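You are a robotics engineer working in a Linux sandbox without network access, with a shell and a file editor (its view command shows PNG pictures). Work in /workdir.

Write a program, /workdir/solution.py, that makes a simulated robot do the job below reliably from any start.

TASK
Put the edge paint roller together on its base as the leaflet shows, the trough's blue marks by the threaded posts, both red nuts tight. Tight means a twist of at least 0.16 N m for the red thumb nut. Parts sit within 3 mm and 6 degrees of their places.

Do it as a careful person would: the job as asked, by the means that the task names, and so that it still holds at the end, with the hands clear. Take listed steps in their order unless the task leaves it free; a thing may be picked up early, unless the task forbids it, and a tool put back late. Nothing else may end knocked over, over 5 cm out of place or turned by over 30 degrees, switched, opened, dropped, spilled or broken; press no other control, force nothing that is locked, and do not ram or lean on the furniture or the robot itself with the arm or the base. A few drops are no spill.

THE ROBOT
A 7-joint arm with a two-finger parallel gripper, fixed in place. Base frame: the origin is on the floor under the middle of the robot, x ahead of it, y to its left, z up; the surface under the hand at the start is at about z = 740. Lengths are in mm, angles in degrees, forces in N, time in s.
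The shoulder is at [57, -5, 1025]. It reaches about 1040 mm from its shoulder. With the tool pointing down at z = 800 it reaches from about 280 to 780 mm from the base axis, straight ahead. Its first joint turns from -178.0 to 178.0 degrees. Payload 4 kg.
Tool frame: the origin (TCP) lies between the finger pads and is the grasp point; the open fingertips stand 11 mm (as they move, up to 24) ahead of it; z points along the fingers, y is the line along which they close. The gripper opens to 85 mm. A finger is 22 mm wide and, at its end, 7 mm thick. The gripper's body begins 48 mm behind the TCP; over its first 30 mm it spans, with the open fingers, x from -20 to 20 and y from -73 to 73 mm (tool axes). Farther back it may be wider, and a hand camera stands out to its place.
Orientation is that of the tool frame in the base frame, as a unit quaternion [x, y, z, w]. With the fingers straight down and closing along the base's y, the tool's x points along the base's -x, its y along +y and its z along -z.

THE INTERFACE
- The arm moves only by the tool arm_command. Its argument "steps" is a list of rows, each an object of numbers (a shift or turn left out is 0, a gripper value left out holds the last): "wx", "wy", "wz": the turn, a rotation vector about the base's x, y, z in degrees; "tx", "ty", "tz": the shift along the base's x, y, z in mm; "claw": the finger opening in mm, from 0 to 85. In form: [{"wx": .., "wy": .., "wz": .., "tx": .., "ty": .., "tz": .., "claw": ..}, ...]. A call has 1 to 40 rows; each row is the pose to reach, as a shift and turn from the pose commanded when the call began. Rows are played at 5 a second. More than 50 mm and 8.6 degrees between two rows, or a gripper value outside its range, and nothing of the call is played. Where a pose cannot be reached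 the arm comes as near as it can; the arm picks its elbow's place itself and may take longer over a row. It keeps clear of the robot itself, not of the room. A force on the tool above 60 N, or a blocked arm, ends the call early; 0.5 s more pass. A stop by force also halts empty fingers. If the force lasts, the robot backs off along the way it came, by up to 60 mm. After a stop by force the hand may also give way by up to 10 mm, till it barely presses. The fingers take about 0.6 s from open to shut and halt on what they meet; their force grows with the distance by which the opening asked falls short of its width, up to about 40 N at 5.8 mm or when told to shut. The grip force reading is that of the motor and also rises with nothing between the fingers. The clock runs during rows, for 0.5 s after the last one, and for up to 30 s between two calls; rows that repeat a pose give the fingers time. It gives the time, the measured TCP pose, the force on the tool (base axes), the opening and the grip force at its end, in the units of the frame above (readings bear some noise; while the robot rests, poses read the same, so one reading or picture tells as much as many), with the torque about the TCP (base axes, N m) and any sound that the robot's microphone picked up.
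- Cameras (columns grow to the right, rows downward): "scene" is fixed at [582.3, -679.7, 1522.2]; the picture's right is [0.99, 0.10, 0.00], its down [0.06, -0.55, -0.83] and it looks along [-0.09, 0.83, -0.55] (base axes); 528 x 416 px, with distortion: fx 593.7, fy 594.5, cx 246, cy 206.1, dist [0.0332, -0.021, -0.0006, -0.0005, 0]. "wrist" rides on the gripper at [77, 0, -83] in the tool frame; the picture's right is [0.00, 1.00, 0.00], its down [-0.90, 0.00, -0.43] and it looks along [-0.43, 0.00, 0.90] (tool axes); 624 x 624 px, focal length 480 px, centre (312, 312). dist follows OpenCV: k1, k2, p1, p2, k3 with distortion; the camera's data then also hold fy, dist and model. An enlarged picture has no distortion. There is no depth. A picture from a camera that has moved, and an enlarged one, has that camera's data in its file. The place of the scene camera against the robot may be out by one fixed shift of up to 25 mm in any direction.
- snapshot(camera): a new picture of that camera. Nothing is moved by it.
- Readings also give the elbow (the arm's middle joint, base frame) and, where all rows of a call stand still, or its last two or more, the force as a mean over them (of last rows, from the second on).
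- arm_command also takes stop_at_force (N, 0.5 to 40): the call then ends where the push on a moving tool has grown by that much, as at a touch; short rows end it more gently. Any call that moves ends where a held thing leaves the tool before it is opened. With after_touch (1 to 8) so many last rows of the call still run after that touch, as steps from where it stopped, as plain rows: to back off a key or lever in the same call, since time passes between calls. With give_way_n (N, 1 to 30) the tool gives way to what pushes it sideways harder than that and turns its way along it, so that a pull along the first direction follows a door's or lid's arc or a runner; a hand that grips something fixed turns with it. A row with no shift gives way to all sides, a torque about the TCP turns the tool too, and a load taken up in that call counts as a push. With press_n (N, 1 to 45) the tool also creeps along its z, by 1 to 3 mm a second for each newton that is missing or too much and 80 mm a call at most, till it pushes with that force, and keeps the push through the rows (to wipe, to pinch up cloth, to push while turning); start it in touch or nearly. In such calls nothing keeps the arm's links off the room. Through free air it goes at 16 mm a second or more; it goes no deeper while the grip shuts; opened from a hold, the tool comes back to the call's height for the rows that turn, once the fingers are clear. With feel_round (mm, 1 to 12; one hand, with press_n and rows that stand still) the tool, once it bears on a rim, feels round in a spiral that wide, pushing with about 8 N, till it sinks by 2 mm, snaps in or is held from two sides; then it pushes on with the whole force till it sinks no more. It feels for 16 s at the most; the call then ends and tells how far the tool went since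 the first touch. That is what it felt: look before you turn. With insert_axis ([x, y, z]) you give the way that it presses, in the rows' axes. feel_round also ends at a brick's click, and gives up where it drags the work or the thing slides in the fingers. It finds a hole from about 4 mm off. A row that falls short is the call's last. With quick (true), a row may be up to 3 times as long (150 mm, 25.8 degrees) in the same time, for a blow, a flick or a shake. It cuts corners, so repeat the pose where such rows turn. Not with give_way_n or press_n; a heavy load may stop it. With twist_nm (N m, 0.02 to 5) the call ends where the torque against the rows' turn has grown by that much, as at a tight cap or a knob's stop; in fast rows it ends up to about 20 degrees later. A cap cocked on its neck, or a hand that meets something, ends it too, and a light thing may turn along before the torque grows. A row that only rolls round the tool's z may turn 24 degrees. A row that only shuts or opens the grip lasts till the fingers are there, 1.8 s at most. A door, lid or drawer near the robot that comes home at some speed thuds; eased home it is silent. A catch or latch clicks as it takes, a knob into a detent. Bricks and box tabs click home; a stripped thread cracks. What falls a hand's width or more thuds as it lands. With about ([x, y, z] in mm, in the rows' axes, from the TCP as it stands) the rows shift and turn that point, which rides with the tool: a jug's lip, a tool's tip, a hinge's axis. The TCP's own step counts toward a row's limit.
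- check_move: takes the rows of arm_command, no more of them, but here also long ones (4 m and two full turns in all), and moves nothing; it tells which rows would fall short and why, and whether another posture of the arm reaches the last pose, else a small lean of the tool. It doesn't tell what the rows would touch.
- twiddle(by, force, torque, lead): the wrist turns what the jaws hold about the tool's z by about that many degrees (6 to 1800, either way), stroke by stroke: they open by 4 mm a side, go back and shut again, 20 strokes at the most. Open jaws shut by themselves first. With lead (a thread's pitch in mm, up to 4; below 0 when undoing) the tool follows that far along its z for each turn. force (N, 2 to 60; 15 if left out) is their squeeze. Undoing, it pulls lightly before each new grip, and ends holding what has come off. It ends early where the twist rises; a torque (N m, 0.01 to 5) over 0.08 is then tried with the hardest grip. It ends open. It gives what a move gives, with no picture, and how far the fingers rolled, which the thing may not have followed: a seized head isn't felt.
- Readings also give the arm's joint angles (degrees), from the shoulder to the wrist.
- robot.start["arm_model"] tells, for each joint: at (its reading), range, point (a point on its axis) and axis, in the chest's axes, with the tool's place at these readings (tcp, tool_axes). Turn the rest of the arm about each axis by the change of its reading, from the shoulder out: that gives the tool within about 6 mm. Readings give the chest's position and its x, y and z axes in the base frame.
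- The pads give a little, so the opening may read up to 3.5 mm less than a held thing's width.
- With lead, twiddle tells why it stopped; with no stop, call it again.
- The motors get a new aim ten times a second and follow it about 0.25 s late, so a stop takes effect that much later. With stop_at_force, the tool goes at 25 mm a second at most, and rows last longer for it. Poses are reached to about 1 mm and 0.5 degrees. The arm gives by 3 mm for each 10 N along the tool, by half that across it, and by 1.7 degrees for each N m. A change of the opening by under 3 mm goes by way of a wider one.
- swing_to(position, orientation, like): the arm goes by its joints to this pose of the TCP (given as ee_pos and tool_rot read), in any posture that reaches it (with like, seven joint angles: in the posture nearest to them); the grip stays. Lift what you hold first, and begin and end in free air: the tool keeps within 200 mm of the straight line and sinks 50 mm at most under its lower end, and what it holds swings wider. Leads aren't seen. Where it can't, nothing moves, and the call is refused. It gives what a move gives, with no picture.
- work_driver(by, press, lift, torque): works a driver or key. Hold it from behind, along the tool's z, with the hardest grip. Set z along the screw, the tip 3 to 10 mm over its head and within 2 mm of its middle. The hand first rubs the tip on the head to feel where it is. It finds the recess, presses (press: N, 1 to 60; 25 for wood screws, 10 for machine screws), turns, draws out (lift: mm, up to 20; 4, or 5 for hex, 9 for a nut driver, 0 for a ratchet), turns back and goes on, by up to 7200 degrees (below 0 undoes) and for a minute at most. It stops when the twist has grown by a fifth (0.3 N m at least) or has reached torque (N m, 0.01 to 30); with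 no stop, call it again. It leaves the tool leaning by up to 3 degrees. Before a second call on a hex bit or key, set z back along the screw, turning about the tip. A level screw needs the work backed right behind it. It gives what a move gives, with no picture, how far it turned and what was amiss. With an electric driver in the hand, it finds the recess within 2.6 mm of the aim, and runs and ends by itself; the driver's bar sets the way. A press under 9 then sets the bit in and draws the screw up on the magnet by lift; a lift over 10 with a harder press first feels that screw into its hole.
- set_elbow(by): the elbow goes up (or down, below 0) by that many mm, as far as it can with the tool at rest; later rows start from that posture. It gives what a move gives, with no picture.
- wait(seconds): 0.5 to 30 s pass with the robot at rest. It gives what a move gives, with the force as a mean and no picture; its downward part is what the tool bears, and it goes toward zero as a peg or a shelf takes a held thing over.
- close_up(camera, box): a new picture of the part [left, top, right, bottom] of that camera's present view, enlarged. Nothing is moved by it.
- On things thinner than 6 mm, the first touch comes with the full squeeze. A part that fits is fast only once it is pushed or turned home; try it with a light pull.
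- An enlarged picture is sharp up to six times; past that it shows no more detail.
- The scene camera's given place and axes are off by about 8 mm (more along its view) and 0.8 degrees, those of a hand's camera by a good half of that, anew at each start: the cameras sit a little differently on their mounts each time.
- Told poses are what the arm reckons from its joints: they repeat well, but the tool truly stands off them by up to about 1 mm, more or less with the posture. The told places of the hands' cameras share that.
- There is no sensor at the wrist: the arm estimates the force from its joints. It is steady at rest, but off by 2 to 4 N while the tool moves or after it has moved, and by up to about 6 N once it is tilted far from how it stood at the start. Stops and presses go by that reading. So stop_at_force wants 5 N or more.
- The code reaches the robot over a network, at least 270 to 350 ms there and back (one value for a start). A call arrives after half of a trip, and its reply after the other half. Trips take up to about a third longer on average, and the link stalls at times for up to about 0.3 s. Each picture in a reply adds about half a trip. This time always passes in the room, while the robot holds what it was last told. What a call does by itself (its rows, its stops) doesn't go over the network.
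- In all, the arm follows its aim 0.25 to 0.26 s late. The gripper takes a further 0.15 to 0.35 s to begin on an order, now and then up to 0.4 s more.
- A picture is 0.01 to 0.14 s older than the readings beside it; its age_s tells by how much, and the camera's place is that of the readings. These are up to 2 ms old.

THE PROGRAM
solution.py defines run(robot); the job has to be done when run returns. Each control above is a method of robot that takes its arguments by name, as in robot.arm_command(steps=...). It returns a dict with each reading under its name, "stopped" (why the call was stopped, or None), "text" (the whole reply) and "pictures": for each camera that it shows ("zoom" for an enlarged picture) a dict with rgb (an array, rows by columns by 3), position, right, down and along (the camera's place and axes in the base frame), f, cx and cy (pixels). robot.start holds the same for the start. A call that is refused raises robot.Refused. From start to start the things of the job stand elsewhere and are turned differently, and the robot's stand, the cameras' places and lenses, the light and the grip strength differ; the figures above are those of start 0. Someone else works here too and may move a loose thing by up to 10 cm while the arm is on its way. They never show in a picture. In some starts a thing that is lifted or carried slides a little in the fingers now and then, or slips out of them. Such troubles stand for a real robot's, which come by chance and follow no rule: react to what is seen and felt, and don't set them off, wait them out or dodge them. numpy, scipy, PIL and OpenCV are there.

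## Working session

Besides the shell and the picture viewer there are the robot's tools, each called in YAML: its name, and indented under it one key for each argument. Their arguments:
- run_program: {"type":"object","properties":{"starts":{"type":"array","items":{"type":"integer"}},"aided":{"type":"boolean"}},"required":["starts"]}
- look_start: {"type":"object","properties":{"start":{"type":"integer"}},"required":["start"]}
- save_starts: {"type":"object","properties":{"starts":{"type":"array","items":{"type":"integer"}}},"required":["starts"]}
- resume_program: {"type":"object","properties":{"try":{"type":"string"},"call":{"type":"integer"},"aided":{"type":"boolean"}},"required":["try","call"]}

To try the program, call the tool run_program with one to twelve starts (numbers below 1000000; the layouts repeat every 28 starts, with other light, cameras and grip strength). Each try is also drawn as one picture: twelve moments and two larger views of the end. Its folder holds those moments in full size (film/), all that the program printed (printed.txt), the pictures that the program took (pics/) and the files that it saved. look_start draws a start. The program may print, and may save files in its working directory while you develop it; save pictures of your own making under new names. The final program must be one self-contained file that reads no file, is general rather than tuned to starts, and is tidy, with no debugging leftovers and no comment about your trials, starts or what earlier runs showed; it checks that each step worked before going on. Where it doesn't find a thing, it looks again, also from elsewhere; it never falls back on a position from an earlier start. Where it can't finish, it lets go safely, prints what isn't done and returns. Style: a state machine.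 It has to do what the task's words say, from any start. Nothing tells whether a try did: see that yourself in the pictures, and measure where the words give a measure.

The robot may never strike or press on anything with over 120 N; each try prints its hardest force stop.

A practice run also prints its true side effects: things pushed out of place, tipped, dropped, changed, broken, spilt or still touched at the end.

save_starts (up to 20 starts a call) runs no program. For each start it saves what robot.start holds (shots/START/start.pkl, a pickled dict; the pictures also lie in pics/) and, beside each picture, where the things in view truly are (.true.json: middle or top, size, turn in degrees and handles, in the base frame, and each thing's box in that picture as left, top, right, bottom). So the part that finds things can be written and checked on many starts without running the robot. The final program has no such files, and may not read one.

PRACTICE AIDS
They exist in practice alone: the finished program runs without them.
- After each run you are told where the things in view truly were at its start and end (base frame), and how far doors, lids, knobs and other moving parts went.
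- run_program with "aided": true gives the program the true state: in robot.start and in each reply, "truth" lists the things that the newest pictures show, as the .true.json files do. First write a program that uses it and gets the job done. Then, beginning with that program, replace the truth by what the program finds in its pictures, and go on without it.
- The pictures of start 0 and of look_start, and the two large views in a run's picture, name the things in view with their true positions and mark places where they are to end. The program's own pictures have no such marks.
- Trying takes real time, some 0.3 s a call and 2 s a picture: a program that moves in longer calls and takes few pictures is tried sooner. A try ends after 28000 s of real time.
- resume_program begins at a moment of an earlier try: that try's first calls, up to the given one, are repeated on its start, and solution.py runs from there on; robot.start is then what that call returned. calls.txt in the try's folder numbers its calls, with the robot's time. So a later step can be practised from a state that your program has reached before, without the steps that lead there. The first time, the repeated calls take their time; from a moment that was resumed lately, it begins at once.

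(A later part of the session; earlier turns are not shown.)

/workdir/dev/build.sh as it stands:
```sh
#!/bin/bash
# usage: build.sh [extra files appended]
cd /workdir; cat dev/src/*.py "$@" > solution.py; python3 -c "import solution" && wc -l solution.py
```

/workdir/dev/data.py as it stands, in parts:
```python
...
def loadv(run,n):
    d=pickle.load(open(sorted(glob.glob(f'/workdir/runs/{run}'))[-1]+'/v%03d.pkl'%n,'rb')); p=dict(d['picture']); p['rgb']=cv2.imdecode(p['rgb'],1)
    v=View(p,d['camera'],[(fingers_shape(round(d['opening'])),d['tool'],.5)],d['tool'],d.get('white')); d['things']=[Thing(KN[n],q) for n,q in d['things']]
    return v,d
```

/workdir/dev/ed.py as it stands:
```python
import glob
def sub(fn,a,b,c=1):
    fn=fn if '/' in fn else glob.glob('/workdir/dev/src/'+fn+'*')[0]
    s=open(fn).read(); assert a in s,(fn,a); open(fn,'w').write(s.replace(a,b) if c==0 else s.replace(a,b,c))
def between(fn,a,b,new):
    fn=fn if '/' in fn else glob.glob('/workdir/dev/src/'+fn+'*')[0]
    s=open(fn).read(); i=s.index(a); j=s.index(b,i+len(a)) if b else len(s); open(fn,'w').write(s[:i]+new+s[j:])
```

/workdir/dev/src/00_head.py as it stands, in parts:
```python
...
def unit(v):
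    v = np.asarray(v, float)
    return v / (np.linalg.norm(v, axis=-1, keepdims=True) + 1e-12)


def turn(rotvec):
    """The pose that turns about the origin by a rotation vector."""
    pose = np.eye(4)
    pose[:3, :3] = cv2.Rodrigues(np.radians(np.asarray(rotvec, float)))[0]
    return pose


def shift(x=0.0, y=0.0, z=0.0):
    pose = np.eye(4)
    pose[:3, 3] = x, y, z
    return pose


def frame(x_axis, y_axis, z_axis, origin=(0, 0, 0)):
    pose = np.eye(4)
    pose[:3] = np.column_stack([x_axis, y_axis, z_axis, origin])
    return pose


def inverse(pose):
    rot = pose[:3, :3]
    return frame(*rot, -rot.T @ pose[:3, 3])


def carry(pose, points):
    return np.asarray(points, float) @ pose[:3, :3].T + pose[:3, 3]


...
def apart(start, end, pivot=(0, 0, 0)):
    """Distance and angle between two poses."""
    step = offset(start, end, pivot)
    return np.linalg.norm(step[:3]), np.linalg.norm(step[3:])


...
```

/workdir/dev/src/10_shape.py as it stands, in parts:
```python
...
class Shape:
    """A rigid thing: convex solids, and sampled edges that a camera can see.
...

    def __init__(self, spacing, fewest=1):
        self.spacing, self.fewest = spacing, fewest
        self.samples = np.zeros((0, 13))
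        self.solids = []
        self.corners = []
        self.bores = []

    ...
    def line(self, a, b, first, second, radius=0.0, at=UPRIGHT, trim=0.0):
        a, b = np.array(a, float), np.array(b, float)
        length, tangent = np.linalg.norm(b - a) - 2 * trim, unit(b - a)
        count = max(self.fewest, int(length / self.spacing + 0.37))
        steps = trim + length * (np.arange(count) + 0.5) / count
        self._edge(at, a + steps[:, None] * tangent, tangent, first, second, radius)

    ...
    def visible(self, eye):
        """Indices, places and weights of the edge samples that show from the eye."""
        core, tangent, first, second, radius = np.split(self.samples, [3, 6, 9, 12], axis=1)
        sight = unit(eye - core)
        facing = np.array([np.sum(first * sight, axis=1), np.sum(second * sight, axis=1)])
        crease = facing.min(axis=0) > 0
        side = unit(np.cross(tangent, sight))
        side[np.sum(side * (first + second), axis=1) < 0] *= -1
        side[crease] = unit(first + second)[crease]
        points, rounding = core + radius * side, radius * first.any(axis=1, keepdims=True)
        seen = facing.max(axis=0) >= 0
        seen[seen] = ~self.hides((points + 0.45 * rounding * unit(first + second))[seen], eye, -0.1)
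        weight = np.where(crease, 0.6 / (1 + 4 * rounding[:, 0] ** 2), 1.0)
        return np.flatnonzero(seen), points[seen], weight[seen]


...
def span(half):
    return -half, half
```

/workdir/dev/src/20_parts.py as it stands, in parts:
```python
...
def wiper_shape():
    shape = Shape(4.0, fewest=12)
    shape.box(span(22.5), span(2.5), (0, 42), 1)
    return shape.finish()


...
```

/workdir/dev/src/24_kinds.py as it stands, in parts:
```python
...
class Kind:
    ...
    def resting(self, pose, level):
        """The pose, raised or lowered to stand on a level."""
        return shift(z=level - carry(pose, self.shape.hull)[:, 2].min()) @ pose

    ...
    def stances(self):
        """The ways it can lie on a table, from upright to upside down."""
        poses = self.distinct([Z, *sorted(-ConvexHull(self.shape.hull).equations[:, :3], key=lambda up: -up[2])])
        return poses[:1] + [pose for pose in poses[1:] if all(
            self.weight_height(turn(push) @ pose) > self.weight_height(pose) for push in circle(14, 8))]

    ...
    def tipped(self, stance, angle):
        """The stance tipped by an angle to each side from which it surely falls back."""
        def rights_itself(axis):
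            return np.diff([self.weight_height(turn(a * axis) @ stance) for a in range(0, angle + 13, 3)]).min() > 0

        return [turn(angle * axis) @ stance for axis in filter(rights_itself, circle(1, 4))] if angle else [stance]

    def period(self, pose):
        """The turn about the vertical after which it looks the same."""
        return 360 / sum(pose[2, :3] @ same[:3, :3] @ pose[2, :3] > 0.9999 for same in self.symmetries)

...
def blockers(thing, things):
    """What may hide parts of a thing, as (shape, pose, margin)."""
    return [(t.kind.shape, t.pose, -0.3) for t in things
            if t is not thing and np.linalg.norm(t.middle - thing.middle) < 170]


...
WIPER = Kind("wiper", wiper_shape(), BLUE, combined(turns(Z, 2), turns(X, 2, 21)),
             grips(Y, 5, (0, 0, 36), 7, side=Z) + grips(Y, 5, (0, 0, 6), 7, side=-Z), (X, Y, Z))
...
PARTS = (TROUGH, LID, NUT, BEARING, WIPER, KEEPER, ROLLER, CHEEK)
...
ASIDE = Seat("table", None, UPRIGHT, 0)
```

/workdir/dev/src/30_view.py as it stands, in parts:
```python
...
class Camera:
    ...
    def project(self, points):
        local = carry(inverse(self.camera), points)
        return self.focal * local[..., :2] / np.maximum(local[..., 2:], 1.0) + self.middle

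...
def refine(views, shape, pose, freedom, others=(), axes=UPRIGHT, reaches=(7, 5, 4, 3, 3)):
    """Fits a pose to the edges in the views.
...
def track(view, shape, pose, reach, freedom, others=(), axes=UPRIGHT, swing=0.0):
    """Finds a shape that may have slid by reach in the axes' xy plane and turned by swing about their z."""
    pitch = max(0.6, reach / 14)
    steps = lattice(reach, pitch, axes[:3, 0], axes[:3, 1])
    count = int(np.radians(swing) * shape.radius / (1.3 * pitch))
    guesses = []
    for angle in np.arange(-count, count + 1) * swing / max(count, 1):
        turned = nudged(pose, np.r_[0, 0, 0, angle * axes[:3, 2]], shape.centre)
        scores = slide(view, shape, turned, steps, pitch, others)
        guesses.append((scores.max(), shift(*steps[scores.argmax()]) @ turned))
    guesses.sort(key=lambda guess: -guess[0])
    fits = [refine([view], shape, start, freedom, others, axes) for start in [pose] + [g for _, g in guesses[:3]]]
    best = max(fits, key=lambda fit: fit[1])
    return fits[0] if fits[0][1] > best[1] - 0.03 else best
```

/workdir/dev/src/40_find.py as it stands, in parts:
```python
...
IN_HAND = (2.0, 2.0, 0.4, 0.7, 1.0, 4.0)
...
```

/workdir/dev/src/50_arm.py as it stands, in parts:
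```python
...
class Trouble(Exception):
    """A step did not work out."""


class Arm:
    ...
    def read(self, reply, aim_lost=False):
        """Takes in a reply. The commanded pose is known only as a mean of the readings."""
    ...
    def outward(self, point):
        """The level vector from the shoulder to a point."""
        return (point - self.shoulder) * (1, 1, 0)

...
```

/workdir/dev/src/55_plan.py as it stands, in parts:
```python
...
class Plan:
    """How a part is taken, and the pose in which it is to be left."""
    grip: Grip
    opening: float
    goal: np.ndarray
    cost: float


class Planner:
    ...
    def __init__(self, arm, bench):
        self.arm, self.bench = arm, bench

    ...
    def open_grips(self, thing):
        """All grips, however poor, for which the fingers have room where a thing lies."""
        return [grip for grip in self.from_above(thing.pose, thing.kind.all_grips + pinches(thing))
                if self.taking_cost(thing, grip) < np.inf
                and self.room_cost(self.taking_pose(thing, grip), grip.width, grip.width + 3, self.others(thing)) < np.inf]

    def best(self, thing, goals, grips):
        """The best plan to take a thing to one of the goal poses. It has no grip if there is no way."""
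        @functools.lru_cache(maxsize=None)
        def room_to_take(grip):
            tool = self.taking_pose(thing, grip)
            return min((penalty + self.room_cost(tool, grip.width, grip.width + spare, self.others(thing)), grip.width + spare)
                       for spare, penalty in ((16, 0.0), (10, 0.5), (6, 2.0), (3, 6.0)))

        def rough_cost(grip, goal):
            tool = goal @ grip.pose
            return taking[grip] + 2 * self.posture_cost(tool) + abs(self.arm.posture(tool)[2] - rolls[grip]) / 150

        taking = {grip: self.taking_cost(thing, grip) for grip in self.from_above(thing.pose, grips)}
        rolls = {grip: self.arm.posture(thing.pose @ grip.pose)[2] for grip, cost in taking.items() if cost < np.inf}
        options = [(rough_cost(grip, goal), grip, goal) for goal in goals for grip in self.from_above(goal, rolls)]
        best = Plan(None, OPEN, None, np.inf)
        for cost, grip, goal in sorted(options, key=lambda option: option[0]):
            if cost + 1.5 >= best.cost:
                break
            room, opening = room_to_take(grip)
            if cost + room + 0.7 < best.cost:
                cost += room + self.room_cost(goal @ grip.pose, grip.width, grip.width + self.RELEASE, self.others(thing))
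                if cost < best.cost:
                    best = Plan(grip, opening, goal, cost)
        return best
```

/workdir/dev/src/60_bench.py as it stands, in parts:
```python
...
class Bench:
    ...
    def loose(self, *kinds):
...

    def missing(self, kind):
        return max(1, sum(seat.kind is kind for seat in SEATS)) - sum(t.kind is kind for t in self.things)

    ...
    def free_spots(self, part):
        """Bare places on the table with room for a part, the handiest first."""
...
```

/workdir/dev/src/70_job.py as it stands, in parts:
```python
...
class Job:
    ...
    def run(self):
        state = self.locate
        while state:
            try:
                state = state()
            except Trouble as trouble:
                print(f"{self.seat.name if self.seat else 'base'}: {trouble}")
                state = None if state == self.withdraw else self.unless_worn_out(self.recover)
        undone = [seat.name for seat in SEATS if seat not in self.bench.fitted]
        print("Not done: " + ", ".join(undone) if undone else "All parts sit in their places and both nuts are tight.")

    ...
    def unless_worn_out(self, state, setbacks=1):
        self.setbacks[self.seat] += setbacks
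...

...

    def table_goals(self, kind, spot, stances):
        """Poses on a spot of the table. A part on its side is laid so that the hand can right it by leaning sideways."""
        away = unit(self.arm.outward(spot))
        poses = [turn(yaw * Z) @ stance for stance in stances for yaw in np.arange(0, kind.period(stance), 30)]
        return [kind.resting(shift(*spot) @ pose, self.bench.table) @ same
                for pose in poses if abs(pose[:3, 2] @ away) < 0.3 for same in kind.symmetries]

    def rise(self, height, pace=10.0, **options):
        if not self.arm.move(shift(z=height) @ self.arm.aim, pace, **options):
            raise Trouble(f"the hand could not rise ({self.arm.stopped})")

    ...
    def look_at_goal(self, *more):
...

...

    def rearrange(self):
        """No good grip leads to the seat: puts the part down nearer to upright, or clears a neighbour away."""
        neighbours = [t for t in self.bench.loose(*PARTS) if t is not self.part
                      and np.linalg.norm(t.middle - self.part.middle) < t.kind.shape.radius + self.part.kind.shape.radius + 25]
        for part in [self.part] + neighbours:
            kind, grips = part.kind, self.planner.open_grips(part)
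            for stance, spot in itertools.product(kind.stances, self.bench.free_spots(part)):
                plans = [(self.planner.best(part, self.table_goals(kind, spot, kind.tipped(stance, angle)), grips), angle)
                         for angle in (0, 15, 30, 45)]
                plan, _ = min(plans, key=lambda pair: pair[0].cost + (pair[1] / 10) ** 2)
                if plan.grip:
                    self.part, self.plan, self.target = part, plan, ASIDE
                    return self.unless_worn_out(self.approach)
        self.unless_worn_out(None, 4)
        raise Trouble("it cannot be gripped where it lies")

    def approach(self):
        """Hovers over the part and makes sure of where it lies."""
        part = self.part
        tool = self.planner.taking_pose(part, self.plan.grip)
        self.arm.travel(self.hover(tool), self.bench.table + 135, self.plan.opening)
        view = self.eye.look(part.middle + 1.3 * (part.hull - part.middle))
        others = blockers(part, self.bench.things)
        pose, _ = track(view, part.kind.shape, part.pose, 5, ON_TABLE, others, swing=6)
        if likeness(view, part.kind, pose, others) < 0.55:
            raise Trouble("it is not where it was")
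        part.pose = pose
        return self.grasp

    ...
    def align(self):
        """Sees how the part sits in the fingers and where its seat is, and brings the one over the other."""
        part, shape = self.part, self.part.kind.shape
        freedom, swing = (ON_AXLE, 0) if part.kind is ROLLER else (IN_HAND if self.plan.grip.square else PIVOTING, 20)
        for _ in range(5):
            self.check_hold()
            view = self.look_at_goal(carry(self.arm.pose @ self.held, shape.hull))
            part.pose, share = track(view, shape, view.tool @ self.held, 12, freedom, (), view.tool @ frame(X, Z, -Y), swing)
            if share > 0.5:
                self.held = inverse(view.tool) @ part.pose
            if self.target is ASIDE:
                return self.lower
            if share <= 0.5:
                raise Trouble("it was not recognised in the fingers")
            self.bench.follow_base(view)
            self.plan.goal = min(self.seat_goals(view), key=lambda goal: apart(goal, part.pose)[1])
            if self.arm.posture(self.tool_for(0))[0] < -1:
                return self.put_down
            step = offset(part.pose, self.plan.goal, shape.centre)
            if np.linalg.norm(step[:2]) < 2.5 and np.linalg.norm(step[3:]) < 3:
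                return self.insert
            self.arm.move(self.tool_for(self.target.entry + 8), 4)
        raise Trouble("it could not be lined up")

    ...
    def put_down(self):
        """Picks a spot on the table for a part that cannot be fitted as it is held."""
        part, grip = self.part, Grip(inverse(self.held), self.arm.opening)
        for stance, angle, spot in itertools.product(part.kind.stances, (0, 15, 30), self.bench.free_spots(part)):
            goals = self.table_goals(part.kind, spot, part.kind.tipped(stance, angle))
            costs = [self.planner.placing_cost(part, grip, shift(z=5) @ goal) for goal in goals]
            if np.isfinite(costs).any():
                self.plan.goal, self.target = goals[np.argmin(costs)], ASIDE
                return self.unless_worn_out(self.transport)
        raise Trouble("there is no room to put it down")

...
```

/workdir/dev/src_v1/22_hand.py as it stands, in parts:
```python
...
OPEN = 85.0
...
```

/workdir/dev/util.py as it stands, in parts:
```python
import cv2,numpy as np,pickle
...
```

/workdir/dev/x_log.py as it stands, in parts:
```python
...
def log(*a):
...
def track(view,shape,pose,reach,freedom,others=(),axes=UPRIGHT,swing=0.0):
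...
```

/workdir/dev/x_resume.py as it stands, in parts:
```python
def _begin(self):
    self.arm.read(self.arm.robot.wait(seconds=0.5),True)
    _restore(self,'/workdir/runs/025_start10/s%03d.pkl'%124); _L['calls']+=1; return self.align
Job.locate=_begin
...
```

View /workdir/dev/o.png

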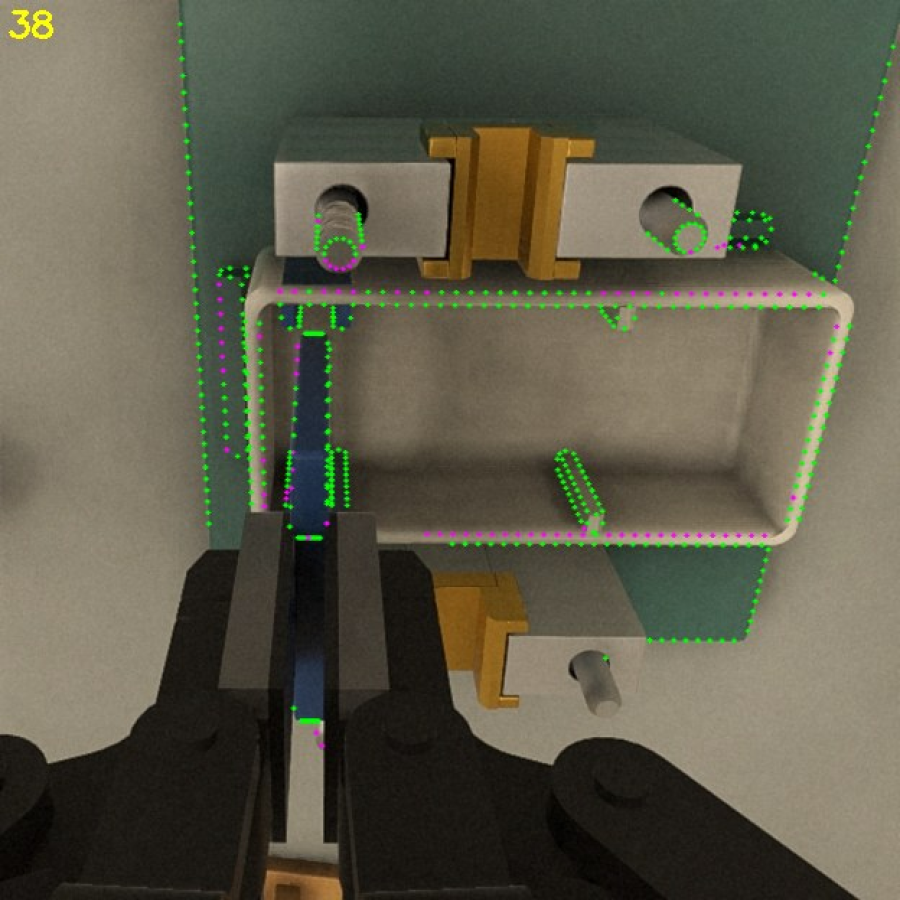

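```bash
cd /workdir/dev; cat > t_wip2.py <<'E'
from data import *
ims=[]
for run,ns in (('025_start10',range(38,44)),('025_start2',None),('022_start0',None),('022_start5',None),('023_start12',None),('023_start21',None),('023_start15',None),('023_start7',None)):
  if ns is None:
    import re
    try: L=open(f'/workdir/runs/{run}/log.txt').read()
    except: continue
    ns=[int(x) for x in re.findall(r'align \[wiper\].*\n\s+v(\d+)',L)]
  for n in ns:
    v,d=loadv(run,n); shape=WIPER.shape
    # strip along the plane y=0 in the tool frame, parameterised by x at z=17
    xs=np.linspace(48,-32,900); ys=np.linspace(-6,6,130)
    P=carry(v.tool,np.array([[(x,y,17) for y in ys] for x in xs])); px=v.project(P).astype(np.float32)
    im=cv2.remap(v.rgb,px,None,cv2.INTER_LINEAR); im=(255*(im/255)**.55).astype(np.uint8)
    p,s=track(v,shape,v.tool@d['held'],12,IN_HAND,(),v.tool@frame(X,Z,-Y),20)
    c=carry(inverse(v.tool),v.camera[:3,3])
    for col,pp,x0 in (((255,0,0),v.tool@d['held'],0),((0,255,0),p,110)):
      for q in carry(inverse(v.tool)@pp,[(x,0,z) for x in span(22.2) for z in (.3,41.7)]):
        x=c[0]+(q[0]-c[0])*(17-c[2])/(q[2]-c[2]); r=int((48-x)/80*900); cv2.line(im,(x0,r),(x0+20,r),col,2)
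    cv2.putText(im,run[9:]+':%d'%n,(5,20),0,.6,(255,255,0),2); ims.append(im)
cv2.imwrite('o.png',np.hstack(ims)[...,::-1])
E
python3 t_wip2.py; ls ../runs | tail -12
```

```text
021_start0
021_start5
022_start0
023_start12
023_start15
023_start21
023_start7
024_start10
024_start2
025_start10
025_start2
026_start10
```

View /workdir/dev/o.png

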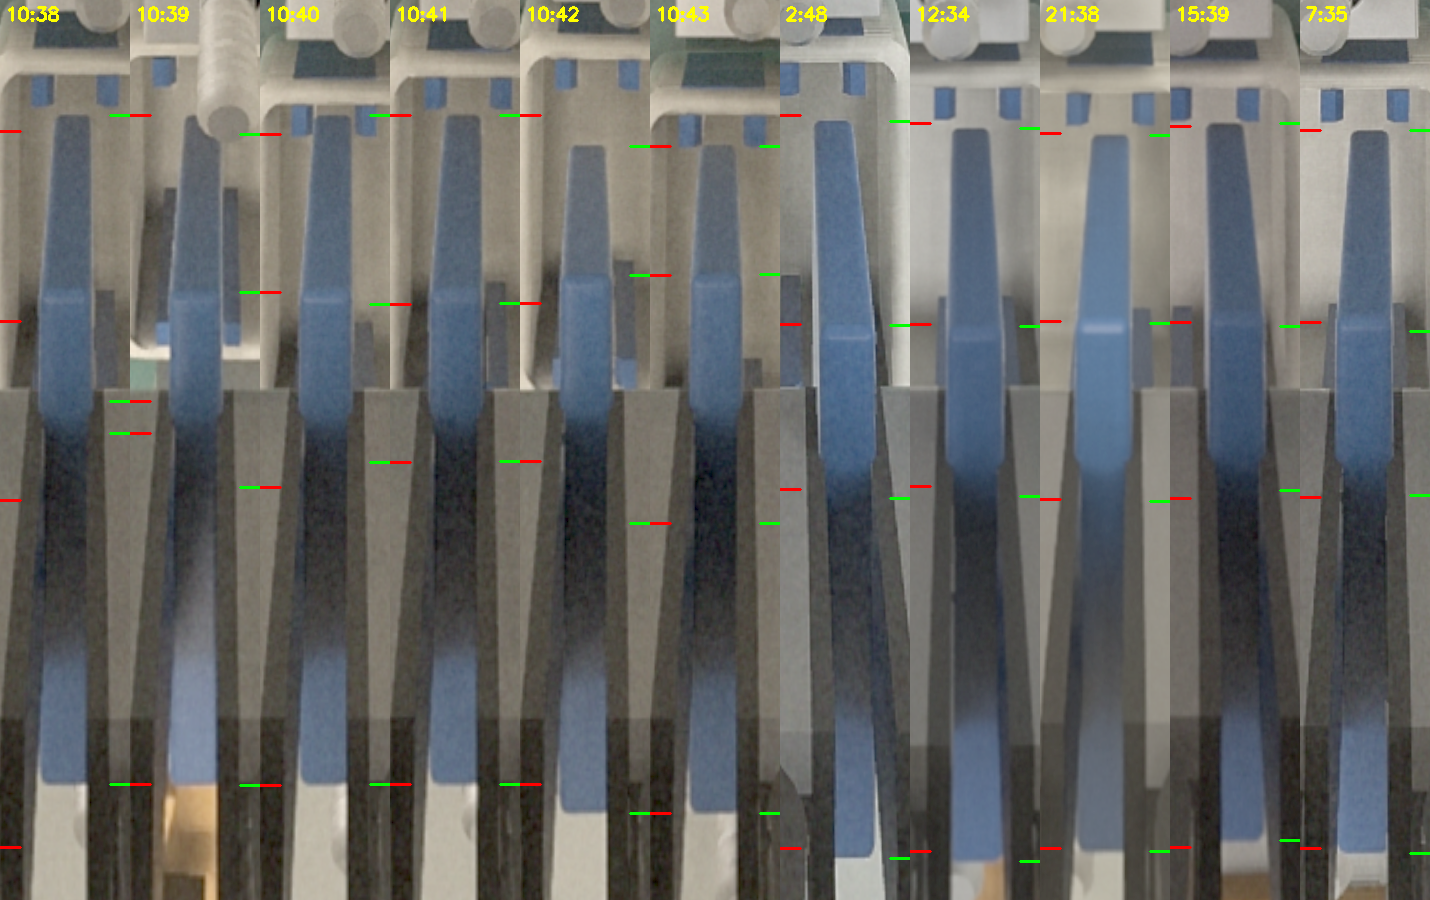

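```bash
cd /workdir/dev; python3 - <<'E'
from ed import *
sub('10',"""    def __init__(self, spacing, fewest=1):
        self.spacing, self.fewest = spacing, fewest
""","""    def __init__(self, spacing, fewest=1, crease_weight=0.0):
        self.spacing, self.fewest, self.crease_weight = spacing, fewest, crease_weight
""")
sub('10',"weight = np.where(crease, 0.6 / (1 + 4 * rounding[:, 0] ** 2), 1.0)","weight = np.where(crease, np.maximum(0.6 / (1 + 4 * rounding[:, 0] ** 2), self.crease_weight), 1.0)")
sub('20',"Shape(4.0, fewest=12)","Shape(4.0, fewest=12, crease_weight=0.8)")
between('30',"    guesses.sort(key=lambda guess: -guess[0])\n    fits",None,'''    good = max(score for score, _ in guesses) - 0.08
    starts = [pose] + [guess for score, guess in guesses if score > good]
    fits = [refine([view], shape, start, freedom, others, axes) for start in starts]
    return max(fits, key=lambda fit: fit[1] + 0.03 * (fit is fits[0]) - 0.007 * apart(pose, fit[0])[1])


''')
E
sed -i 's/^    c=carry(inverse(v.tool)/    A=(v.tool@frame(X,Z,-Y))[:3,:3]; o=offset(v.tool@d["held"],p,shape.centre); print(run,n,"%.2f"%s,o[:3]@A,o[3:]@A)\n&/' t_wip2.py; python3 t_wip2.py
```

```text
025_start10 38 0.97 [-0.25  5.81  0.06] [ 0.02  0.53 -0.04]
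025_start10 39 0.88 [-3.81  4.9   0.08] [-0.24  0.02  4.93]
025_start10 40 0.96 [ 2.79 -2.83 -0.2 ] [ 0.07  0.75 -2.97]
025_start10 41 0.96 [ 0.1  -0.1  -0.08] [ 0.17  0.17 -0.02]
025_start10 42 0.89 [-1.45 -1.29  0.06] [ 0.29 -0.78  8.48]
025_start10 43 0.91 [ 0.13 -0.14 -0.12] [ 0.43 -0.2   0.14]
025_start2 48 0.94 [-0.24 -0.5  -0.04] [-0.25 -0.    0.81]
023_start12 34 0.98 [-0.4  -0.38  0.04] [-0.02 -0.07  0.77]
023_start21 38 0.98 [-0.17 -0.11  0.1 ] [0.28 0.25 0.14]
023_start15 39 0.90 [-0.04  0.53  0.01] [-0.04 -0.19 -1.04]
023_start7 35 0.97 [-0.12 -0.3  -0.03] [ 0.02  0.08 -0.81]
```

```bash
cd /workdir/dev; python3 - <<'E'
from ed import *
sub('70',"""            view = self.look_at_goal(carry(self.arm.pose @ self.held, shape.hull))
            part.pose, share = track(view, shape, view.tool @ self.held, 12, freedom, (), view.tool @ frame(X, Z, -Y), swing)
""","""            part.pose = self.arm.pose @ self.held
            view = self.look_at_goal(part.hull)
            others, pad_axes = blockers(part, self.bench.things), view.tool @ frame(X, Z, -Y)
            part.pose, share = track(view, shape, view.tool @ self.held, 12, freedom, others, pad_axes, swing)
""")
E
(timeout 500 python3 t_re.py 0 > /tmp/re0.txt 2>&1 &  timeout 500 python3 t_re.py 1 > /tmp/re1.txt 2>&1; wait); cat /tmp/re0.txt /tmp/re1.txt | cut -c1-250
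```

```text
trough [ 1. -0. -0.] park [ 0.7 -0.   0.7] w30 c50 L0/45 | SEAT w52 c26 L45/0 3s
trough [ 1. -0. -0.] park [ 0.7 -0.   0.7] w67 c48 L0/45 | park [0.  0.3 1. ] w52 c22 L47/0 | SEAT w52 c7 L0/0 7s
trough [-1.  0.  0.] park [-0.7  0.   0.7] w30 c48 L0/45 | SEAT w52 c22 L45/0 3s
trough [-1.  0.  0.] park [-0.7  0.   0.7] w30 c47 L0/45 | park [0.  0.3 1. ] w52 c32 L49/8 | SEAT w52 c5 L0/0 8s
trough [-0.  1. -0.] park [0.  0.5 0.9] w52 c27 L8/53 | SEAT w52 c6 L0/0 4s
trough [-0.  1. -0.] park [0.  0.3 1. ] w52 c23 L45/30 | SEAT w52 c5 L0/0 6s
trough [-0. -1. -0.] park [-0.  -0.7  0.7] w52 c18 L8/38 | SEAT w52 c7 L0/0 6s
trough [-0. -1. -0.] park [-0.  -0.3  1. ] w52 c21 L52/23 | SEAT w52 c6 L0/0 5s
trough [ 0.  0. -1.] park [ 0.7 -0.7  0. ] w52 c72 L60/52 | park [ 0.7 -0.   0.7] w70 c53 L0/45 | park [-0.  -0.3  1. ] w52 c29 L47/0 | SEAT w52 c9 L0/0 10s
trough [ 0.  0. -1.] park [ 0.  0. -1.] w52 c3 L0/0 | park [ 0. -1.  0.] w52 c53 L30/60 | park [-0.  -0.3  1. ] w52 c23 L52/23 | SEAT w52 c7 L0/0 15s
nut [ 0.7  0.7 -0. ] park [0.2 0.1 1. ] w25 c25 L53/23 | SEAT w25 c4 L0/0 10s
nut [ 0.7  0.7 -0. ] park [0.2 0.1 1. ] w25 c26 L53/23 | SEAT w25 c5 L0/0 9s
nut [-0.  0. -1.] park [-0.7  0.7 -0.3] w25 c30 L45/30 | park [-0.2  0.1  1. ] w25 c26 L53/23 | SEAT w25 c3 L0/0 27s
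nut [-0.  0. -1.] park [ 0.7 -0.7 -0.3] w25 c33 L45/30 | park [ 0.2 -0.4  0.9] w25 c22 L30/32 | SEAT w25 c4 L0/0 24s
wiper [-0.  1. -0.] park [ 0.  0. -1.] w45 c59 L30/60 | SEAT w5 c6 L0/0 1s
wiper [-0.  1. -0.] park [ 0.  0. -1.] w45 c51 L30/60 | SEAT w5 c6 L0/0 1s
lid [-0.   0.8 -0.7] park [0.  0.7 0.7] w52 c65 L26/60 | SEAT w14 c3 L0/0 4s
lid [-0.   0.8 -0.7] park [0.  0.7 0.7] w52 c36 L56/30 | SEAT w14 c4 L0/0 3s
lid [-0.6 -0.  -0.8] park [-0.7  0.   0.7] w40 c49 L52/45 | SEAT w14 c5 L0/0 3s
lid [-0.6 -0.  -0.8] park [-0.5  0.7 -0.6] w24 c36 L0/41 | park [ 0.   0.8 -0.7] w14 c4 L3/4 | park [ 0.   0.8 -0.7] w14 c4 L4/4 | park [ 0.   0.8 -0.7] w14 c4 L4/4 | park [ 0.   0.8 -0.7] w14 c4 L4/4 34s
lid [ 0. -0. -1.] park [ 0.  -0.6 -0.8] w52 c23 L15/19 | park [ 0.  -0.8 -0.7] w14 c4 L3/4 | park [ 0.  -0.8 -0.7] w14 c4 L4/4 | park [ 0.  -0.8 -0.7] w14 c4 L4/4 | park [ 0.  -0.8 -0.7] w14 c4 L4/4 39s
lid [ 0. -0. -1.] park [ 0.  -0.6 -0.8] w52 c19 L30/4 | park [-0.  -0.7  0.7] w14 c40 L27/60 | SEAT w14 c4 L0/0 14s
bearing [0. 1. 0.] park [0.  0.7 0.7] w21 c17 L15/30 | SEAT w21 c6 L0/0 3s
bearing [0. 1. 0.] park [0.  0.5 0.9] w21 c20 L38/23 | SEAT w21 c6 L0/0 3s
bearing [ 1. -0. -0.] park [0.5 0.  0.9] w24 c35 L30/30 | SEAT w21 c4 L0/0 3s
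bearing [ 1. -0. -0.] park [0.5 0.  0.9] w24 c29 L30/30 | SEAT w21 c7 L0/0 3s
bearing [ 0. -0. -1.] park [-0.  -1.  -0.3] w21 c30 L44/30 | park [ 0.  -0.5  0.9] w21 c22 L23/38 | SEAT w21 c5 L0/0 8s
bearing [ 0. -0. -1.] park [ 0.   1.  -0.3] w21 c32 L46/30 | park [0.  0.3 1. ] w21 c24 L45/30 | SEAT w21 c5 L0/0 10s
keeper [ 1. -0. -0.] park [0.5 0.  0.9] w68 c19 L30/30 | SEAT w68 c12 L30/0 5s
keeper [ 1. -0. -0.] park [ 0.5  0.  -0.9] w68 c20 L30/30 | SEAT w68 c14 L23/8 6s
cheek [ 0.  1. -0.] park [0.  0.3 1. ] w14 c25 L45/30 | SEAT w68 c4 L0/0 7s
cheek [ 0.  1. -0.] park [0.  0.3 1. ] w14 c31 L45/30 | SEAT w68 c4 L0/0 6s
cheek [ 1. -0. -0.] park [0. 0. 1.] w68 c46 L45/45 | SEAT w68 c3 L0/0 2s
cheek [ 1. -0. -0.] park [0. 0. 1.] w68 c40 L45/45 | SEAT w68 c3 L0/0 3s
cheek [ 0.  0. -1.] park [ 0.   1.  -0.3] w14 c31 L45/30 | park [0.  0.3 1. ] w14 c27 L53/23 | SEAT w68 c3 L0/0 13s
cheek [ 0.  0. -1.] park [ 0.  -1.  -0.3] w14 c35 L30/45 | park [ 0.  -0.3  1. ] w14 c28 L38/38 | SEAT w68 c4 L0/0 12s
```

```bash
cd /workdir/dev; python3 - <<'E'
from ed import *
between('70',"    def rearrange(self):","    def approach(self):",'''    def rearrange(self):
        """No good grip leads to the seat: puts the part down nearer to upright, or clears a neighbour away."""
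        for part in [self.part] + self.bench.neighbours(self.part):
            plan = self.planner.best_aside(part)
            if plan.grip:
                self.part, self.plan, self.target = part, plan, ASIDE
                return self.unless_worn_out(self.approach)
        raise Trouble("it cannot be gripped where it lies", gravity=5)

''')
between('70',"    def table_goals(self","    def rise(self","")
sub('70',"goals = self.table_goals(part.kind, spot, part.kind.tipped(stance, angle))","goals = self.planner.table_goals(part.kind, spot, stance, angle)")
sub('70',"self.unless_worn_out(self.recover)","self.unless_worn_out(self.recover, trouble.gravity)")
sub('50','''    """A step did not work out."""
''','''    """A step did not work out. Its gravity is the number of setbacks that it counts as."""

    def __init__(self, message, gravity=1):
        super().__init__(message)
        self.gravity = gravity
''')
sub('55','''    grip: Grip
    opening: float
    goal: np.ndarray
    cost: float
''','''    grip: Grip = None
    opening: float = OPEN
    goal: np.ndarray = None
    cost: float = np.inf
''')
sub('55',"best = Plan(None, OPEN, None, np.inf)","best = Plan()")
sub('55','''                    best = Plan(grip, opening, goal, cost)
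        return best
''','''                    best = Plan(grip, opening, goal, cost)
        return best

    def table_goals(self, kind, spot, stance, tip):
        """Poses on a spot of the table. A part on its side is laid so that the hand can right it by leaning sideways."""
        away = unit(self.arm.outward(spot))
        poses = [turn(yaw * Z) @ pose for pose in kind.tipped(stance, tip) for yaw in np.arange(0, kind.period(pose), 30)]
        return [kind.resting(shift(*spot) @ pose, self.bench.table) @ same
                for pose in poses if abs(pose[:3, 2] @ away) < 0.3 for same in kind.symmetries]

    def best_aside(self, part):
        """A plan that leaves a part on a free spot, turned anew and as near to upright as can be."""
        grips = self.open_grips(part)
        for stance, spot in itertools.product(part.kind.stances, self.bench.free_spots(part)):
            plans = []
            for tip in (0, 15, 30, 45):
                goals = [goal for goal in self.table_goals(part.kind, spot, stance, tip)
                         if stance is part.kind.stances[0] or apart(part.pose, goal)[1] > 60]
                plans.append(self.best(part, goals, grips))
                plans[-1].cost += (tip / 10) ** 2
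            if any(plan.grip for plan in plans):
                return min(plans, key=lambda plan: plan.cost)
        return Plan()
''')
E
cd ..; dev/build.sh dev/x_log.py dev/x_drop.py
```

```text
2102 solution.py
```

```bash
cd /workdir/dev; python3 - <<'E'
from ed import *
sub('60','''    def missing(self, kind):''','''    def neighbours(self, part):
        return [t for t in self.loose(*PARTS) if t is not part
                and np.linalg.norm(t.middle - part.middle) < t.kind.shape.radius + part.kind.shape.radius + 25]

    def missing(self, kind):''')
E
cat > lint.py <<'E'
import ast,sys,re,builtins,glob,collections
src=''.join(open(f).read() for f in sorted(glob.glob('/workdir/dev/src/*.py'))); t=ast.parse(src)
defs=set(); attrs=collections.Counter(); names=collections.Counter(); stores=set()
for n in ast.walk(t):
    if isinstance(n,(ast.FunctionDef,ast.ClassDef)): defs.add(n.name)
    if isinstance(n,ast.Attribute): (defs.add(n.attr) if isinstance(n.ctx,ast.Store) else attrs.update([n.attr]))
    if isinstance(n,ast.Name): (defs.add(n.id) if isinstance(n.ctx,ast.Store) else names.update([n.id]))
    if isinstance(n,ast.arg): defs.add(n.arg)
    if isinstance(n,(ast.Import,ast.ImportFrom)): defs.update(a.asname or a.name for a in n.names)
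print('unused',[d for d in defs if not attrs[d] and not names[d] and d not in('_','__init__')])
print('undefined',[n for n in names if n not in defs and not hasattr(builtins,n)])
print('undefined attr',sorted(set(a for a in re.findall(r'\b(?:self|arm|bench|planner|eye|kind|shape|view|plan|grip|part|thing|seat|Bench|Planner|Arm)\.(\w+)',src) if a not in defs)))
print('long',[(i+1,len(l)) for i,l in enumerate(src.split('\n')) if len(l)>125],len(src.split('\n')))
E
python3 lint.py; cd ..; dev/build.sh dev/x_log.py dev/x_drop.py
```

```text
unused []
undefined ['refusal', 'trouble']
undefined attr []
long [(1149, 126), (1317, 129), (1335, 127)] 1976
2106 solution.py
```

run_program:
  starts: [9,13]

```text
start 9: the program crashed; ended at 240 s after 85 calls; force stops 0; side effects: none; picture: runs/027_start9/film.png
truly, at the start (base frame, mm): roller base middle [530.0, 224.0, 780.0], turned -69.0 degrees; white paint trough middle [349.0, 159.0, 755.0], turned -150.0 degrees; roller cheek middle [463.0, 377.0, 763.0], turned 45.0 degrees; brass bearing middle [522.0, 412.0, 748.0], turned -96.0 degrees; black bearing keeper middle [601.0, 67.0, 758.0], turned -45.0 degrees; roller cheek middle [425.0, 358.0, 763.0], turned -121.0 degrees; brass bearing middle [458.0, 480.0, 748.0], turned -9.0 degrees; black bearing keeper middle [646.0, 21.0, 758.0], turned -45.0 degrees; grooved roller middle [741.0, 160.0, 768.0], turned -45.0 degrees; blue wiper middle [681.0, 100.0, 767.0], turned 45.0 degrees; trough lid middle [490.0, 67.0, 752.0], turned 117.0 degrees; red thumb nut middle [543.0, -34.0, 747.0], turned 15.0 degrees; red thumb nut middle [616.0, -62.0, 747.0], turned -79.0 degrees; brass cap nut middle [177.0, 436.0, 760.0], turned -45.0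 degrees; brass cap nut middle [216.0, 396.0, 760.0], turned -45.0 degrees; brass handle collar middle [214.0, 477.0, 753.0], turned -45.0 degrees
truly, at the end (base frame, mm): roller base middle [530.0, 224.0, 780.0], turned -69.0 degrees; white paint trough middle [530.0, 224.0, 769.0], turned -69.0 degrees; roller cheek middle [463.0, 377.0, 763.0], turned 45.0 degrees; brass bearing middle [522.0, 412.0, 748.0], turned -96.0 degrees; black bearing keeper middle [601.0, 67.0, 758.0], turned -45.0 degrees; roller cheek middle [425.0, 358.0, 763.0], turned -121.0 degrees; brass bearing middle [458.0, 480.0, 748.0], turned -9.0 degrees; black bearing keeper middle [646.0, 21.0, 758.0], turned -45.0 degrees; grooved roller middle [741.0, 160.0, 768.0], turned -45.0 degrees; blue wiper middle [681.0, 100.0, 767.0], turned 45.0 degrees; trough lid middle [490.0, 67.0, 752.0], turned 117.0 degrees; red thumb nut middle [543.0, -34.0, 747.0], turned 15.0 degrees; red thumb nut middle [616.0, -62.0, 747.0], turned -79.0 degrees; brass corner stud middle [290.0, 474.0, 753.0], turned -45.0 degrees; brass handle collar middle [257.0, 433.0, 753.0], turned -45.0 degrees; brass corner stud middle [322.0, 506.0, 753.0], turned -45.0 degrees
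trough: it is not where it was
trough: the arm was stopped on its way (DROPPED)
Traceback (most recent call last):
  File "solution.py", line 2080, in run
    pickle.dump(robot.start,open('start.pkl','wb')); _run(robot)
                                                     ~~~~^^^^^^^
  File "solution.py", line 1975, in run
    Job(robot).run()
    ~~~~~~~~~~~~~~^^
  File "solution.py", line 1682, in run
    state = state()
  File "solution.py", line 2059, in g
    try: return f(self)
                ~^^^^^^
  File "solution.py", line 1782, in rearrange
    plan = self.planner.best_aside(part)
  File "solution.py", line 1372, in best_aside
    plans[-1].cost += (tip / 10) ** 2
    ^^^^^^^^^^^^^^
AttributeError: 'NoneType' object has no attribute 'cost'

start 13: the program ran to its end; ended at 466 s after 143 calls; force stops 0; side effects: none; picture: runs/027_start13/film.png
truly, at the start (base frame, mm): roller base middle [550.0, 359.0, 780.0], turned 41.0 degrees; white paint trough middle [315.0, 341.0, 755.0], turned 180.0 degrees; roller cheek middle [474.0, 454.0, 763.0], turned 159.0 degrees; brass bearing middle [434.0, 556.0, 748.0], turned -41.0 degrees; black bearing keeper middle [618.0, 198.0, 758.0], turned -35.0 degrees; roller cheek middle [586.0, 545.0, 763.0], turned 49.0 degrees; brass bearing middle [446.0, 246.0, 748.0], turned 128.0 degrees; black bearing keeper middle [671.0, 162.0, 758.0], turned -35.0 degrees; grooved roller middle [738.0, 316.0, 768.0], turned -35.0 degrees; blue wiper middle [690.0, 246.0, 767.0], turned 55.0 degrees; trough lid middle [377.0, 262.0, 752.0], turned -126.0 degrees; red thumb nut middle [590.0, 82.0, 747.0], turned 71.0 degrees; red thumb nut middle [598.0, -13.0, 747.0], turned -5.0 degrees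; roller parts board middle [690.0, 246.0, 750.0], turned -35.0 degrees
truly, at the end (base frame, mm): roller base middle [550.0, 359.0, 780.0], turned 41.0 degrees; white paint trough middle [321.0, 318.0, 755.0], turned -42.0 degrees; roller cheek middle [474.0, 454.0, 763.0], turned 159.0 degrees; brass bearing middle [434.0, 556.0, 748.0], turned -41.0 degrees; black bearing keeper middle [618.0, 198.0, 758.0], turned -35.0 degrees; roller cheek middle [586.0, 545.0, 763.0], turned 49.0 degrees; brass bearing middle [446.0, 246.0, 748.0], turned 128.0 degrees; black bearing keeper middle [671.0, 162.0, 758.0], turned -35.0 degrees; grooved roller middle [738.0, 316.0, 768.0], turned -35.0 degrees; blue wiper middle [690.0, 246.0, 767.0], turned 55.0 degrees; trough lid middle [377.0, 262.0, 752.0], turned -126.0 degrees; red thumb nut middle [590.0, 82.0, 747.0], turned 71.0 degrees; brass cap nut middle [252.0, 502.0, 760.0], turned -45.0 degrees; brass cap nut middle [212.0, 542.0, 760.0], turned -45.0 degrees; brass handle collar middle [293.0, 539.0, 753.0], turned -45.0 degrees; brass handle collar middle [249.0, 583.0, 753.0], turned -45.0 degrees
trough: the arm was stopped on its way (DROPPED)
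trough: the arm was stopped on its way (the pose was not reached)
trough: the arm was stopped on its way (the pose was not reached)
trough: the arm was stopped on its way (the pose was not reached)
trough: the arm was stopped on its way (the pose was not reached)
trough: the arm was stopped on its way (the pose was not reached)
trough: the arm was stopped on its way (the pose was not reached)
Not done: trough, left cheek, right cheek, left bearing, right bearing, wiper, roller, left keeper, right keeper, left nut, right nut, lid
```

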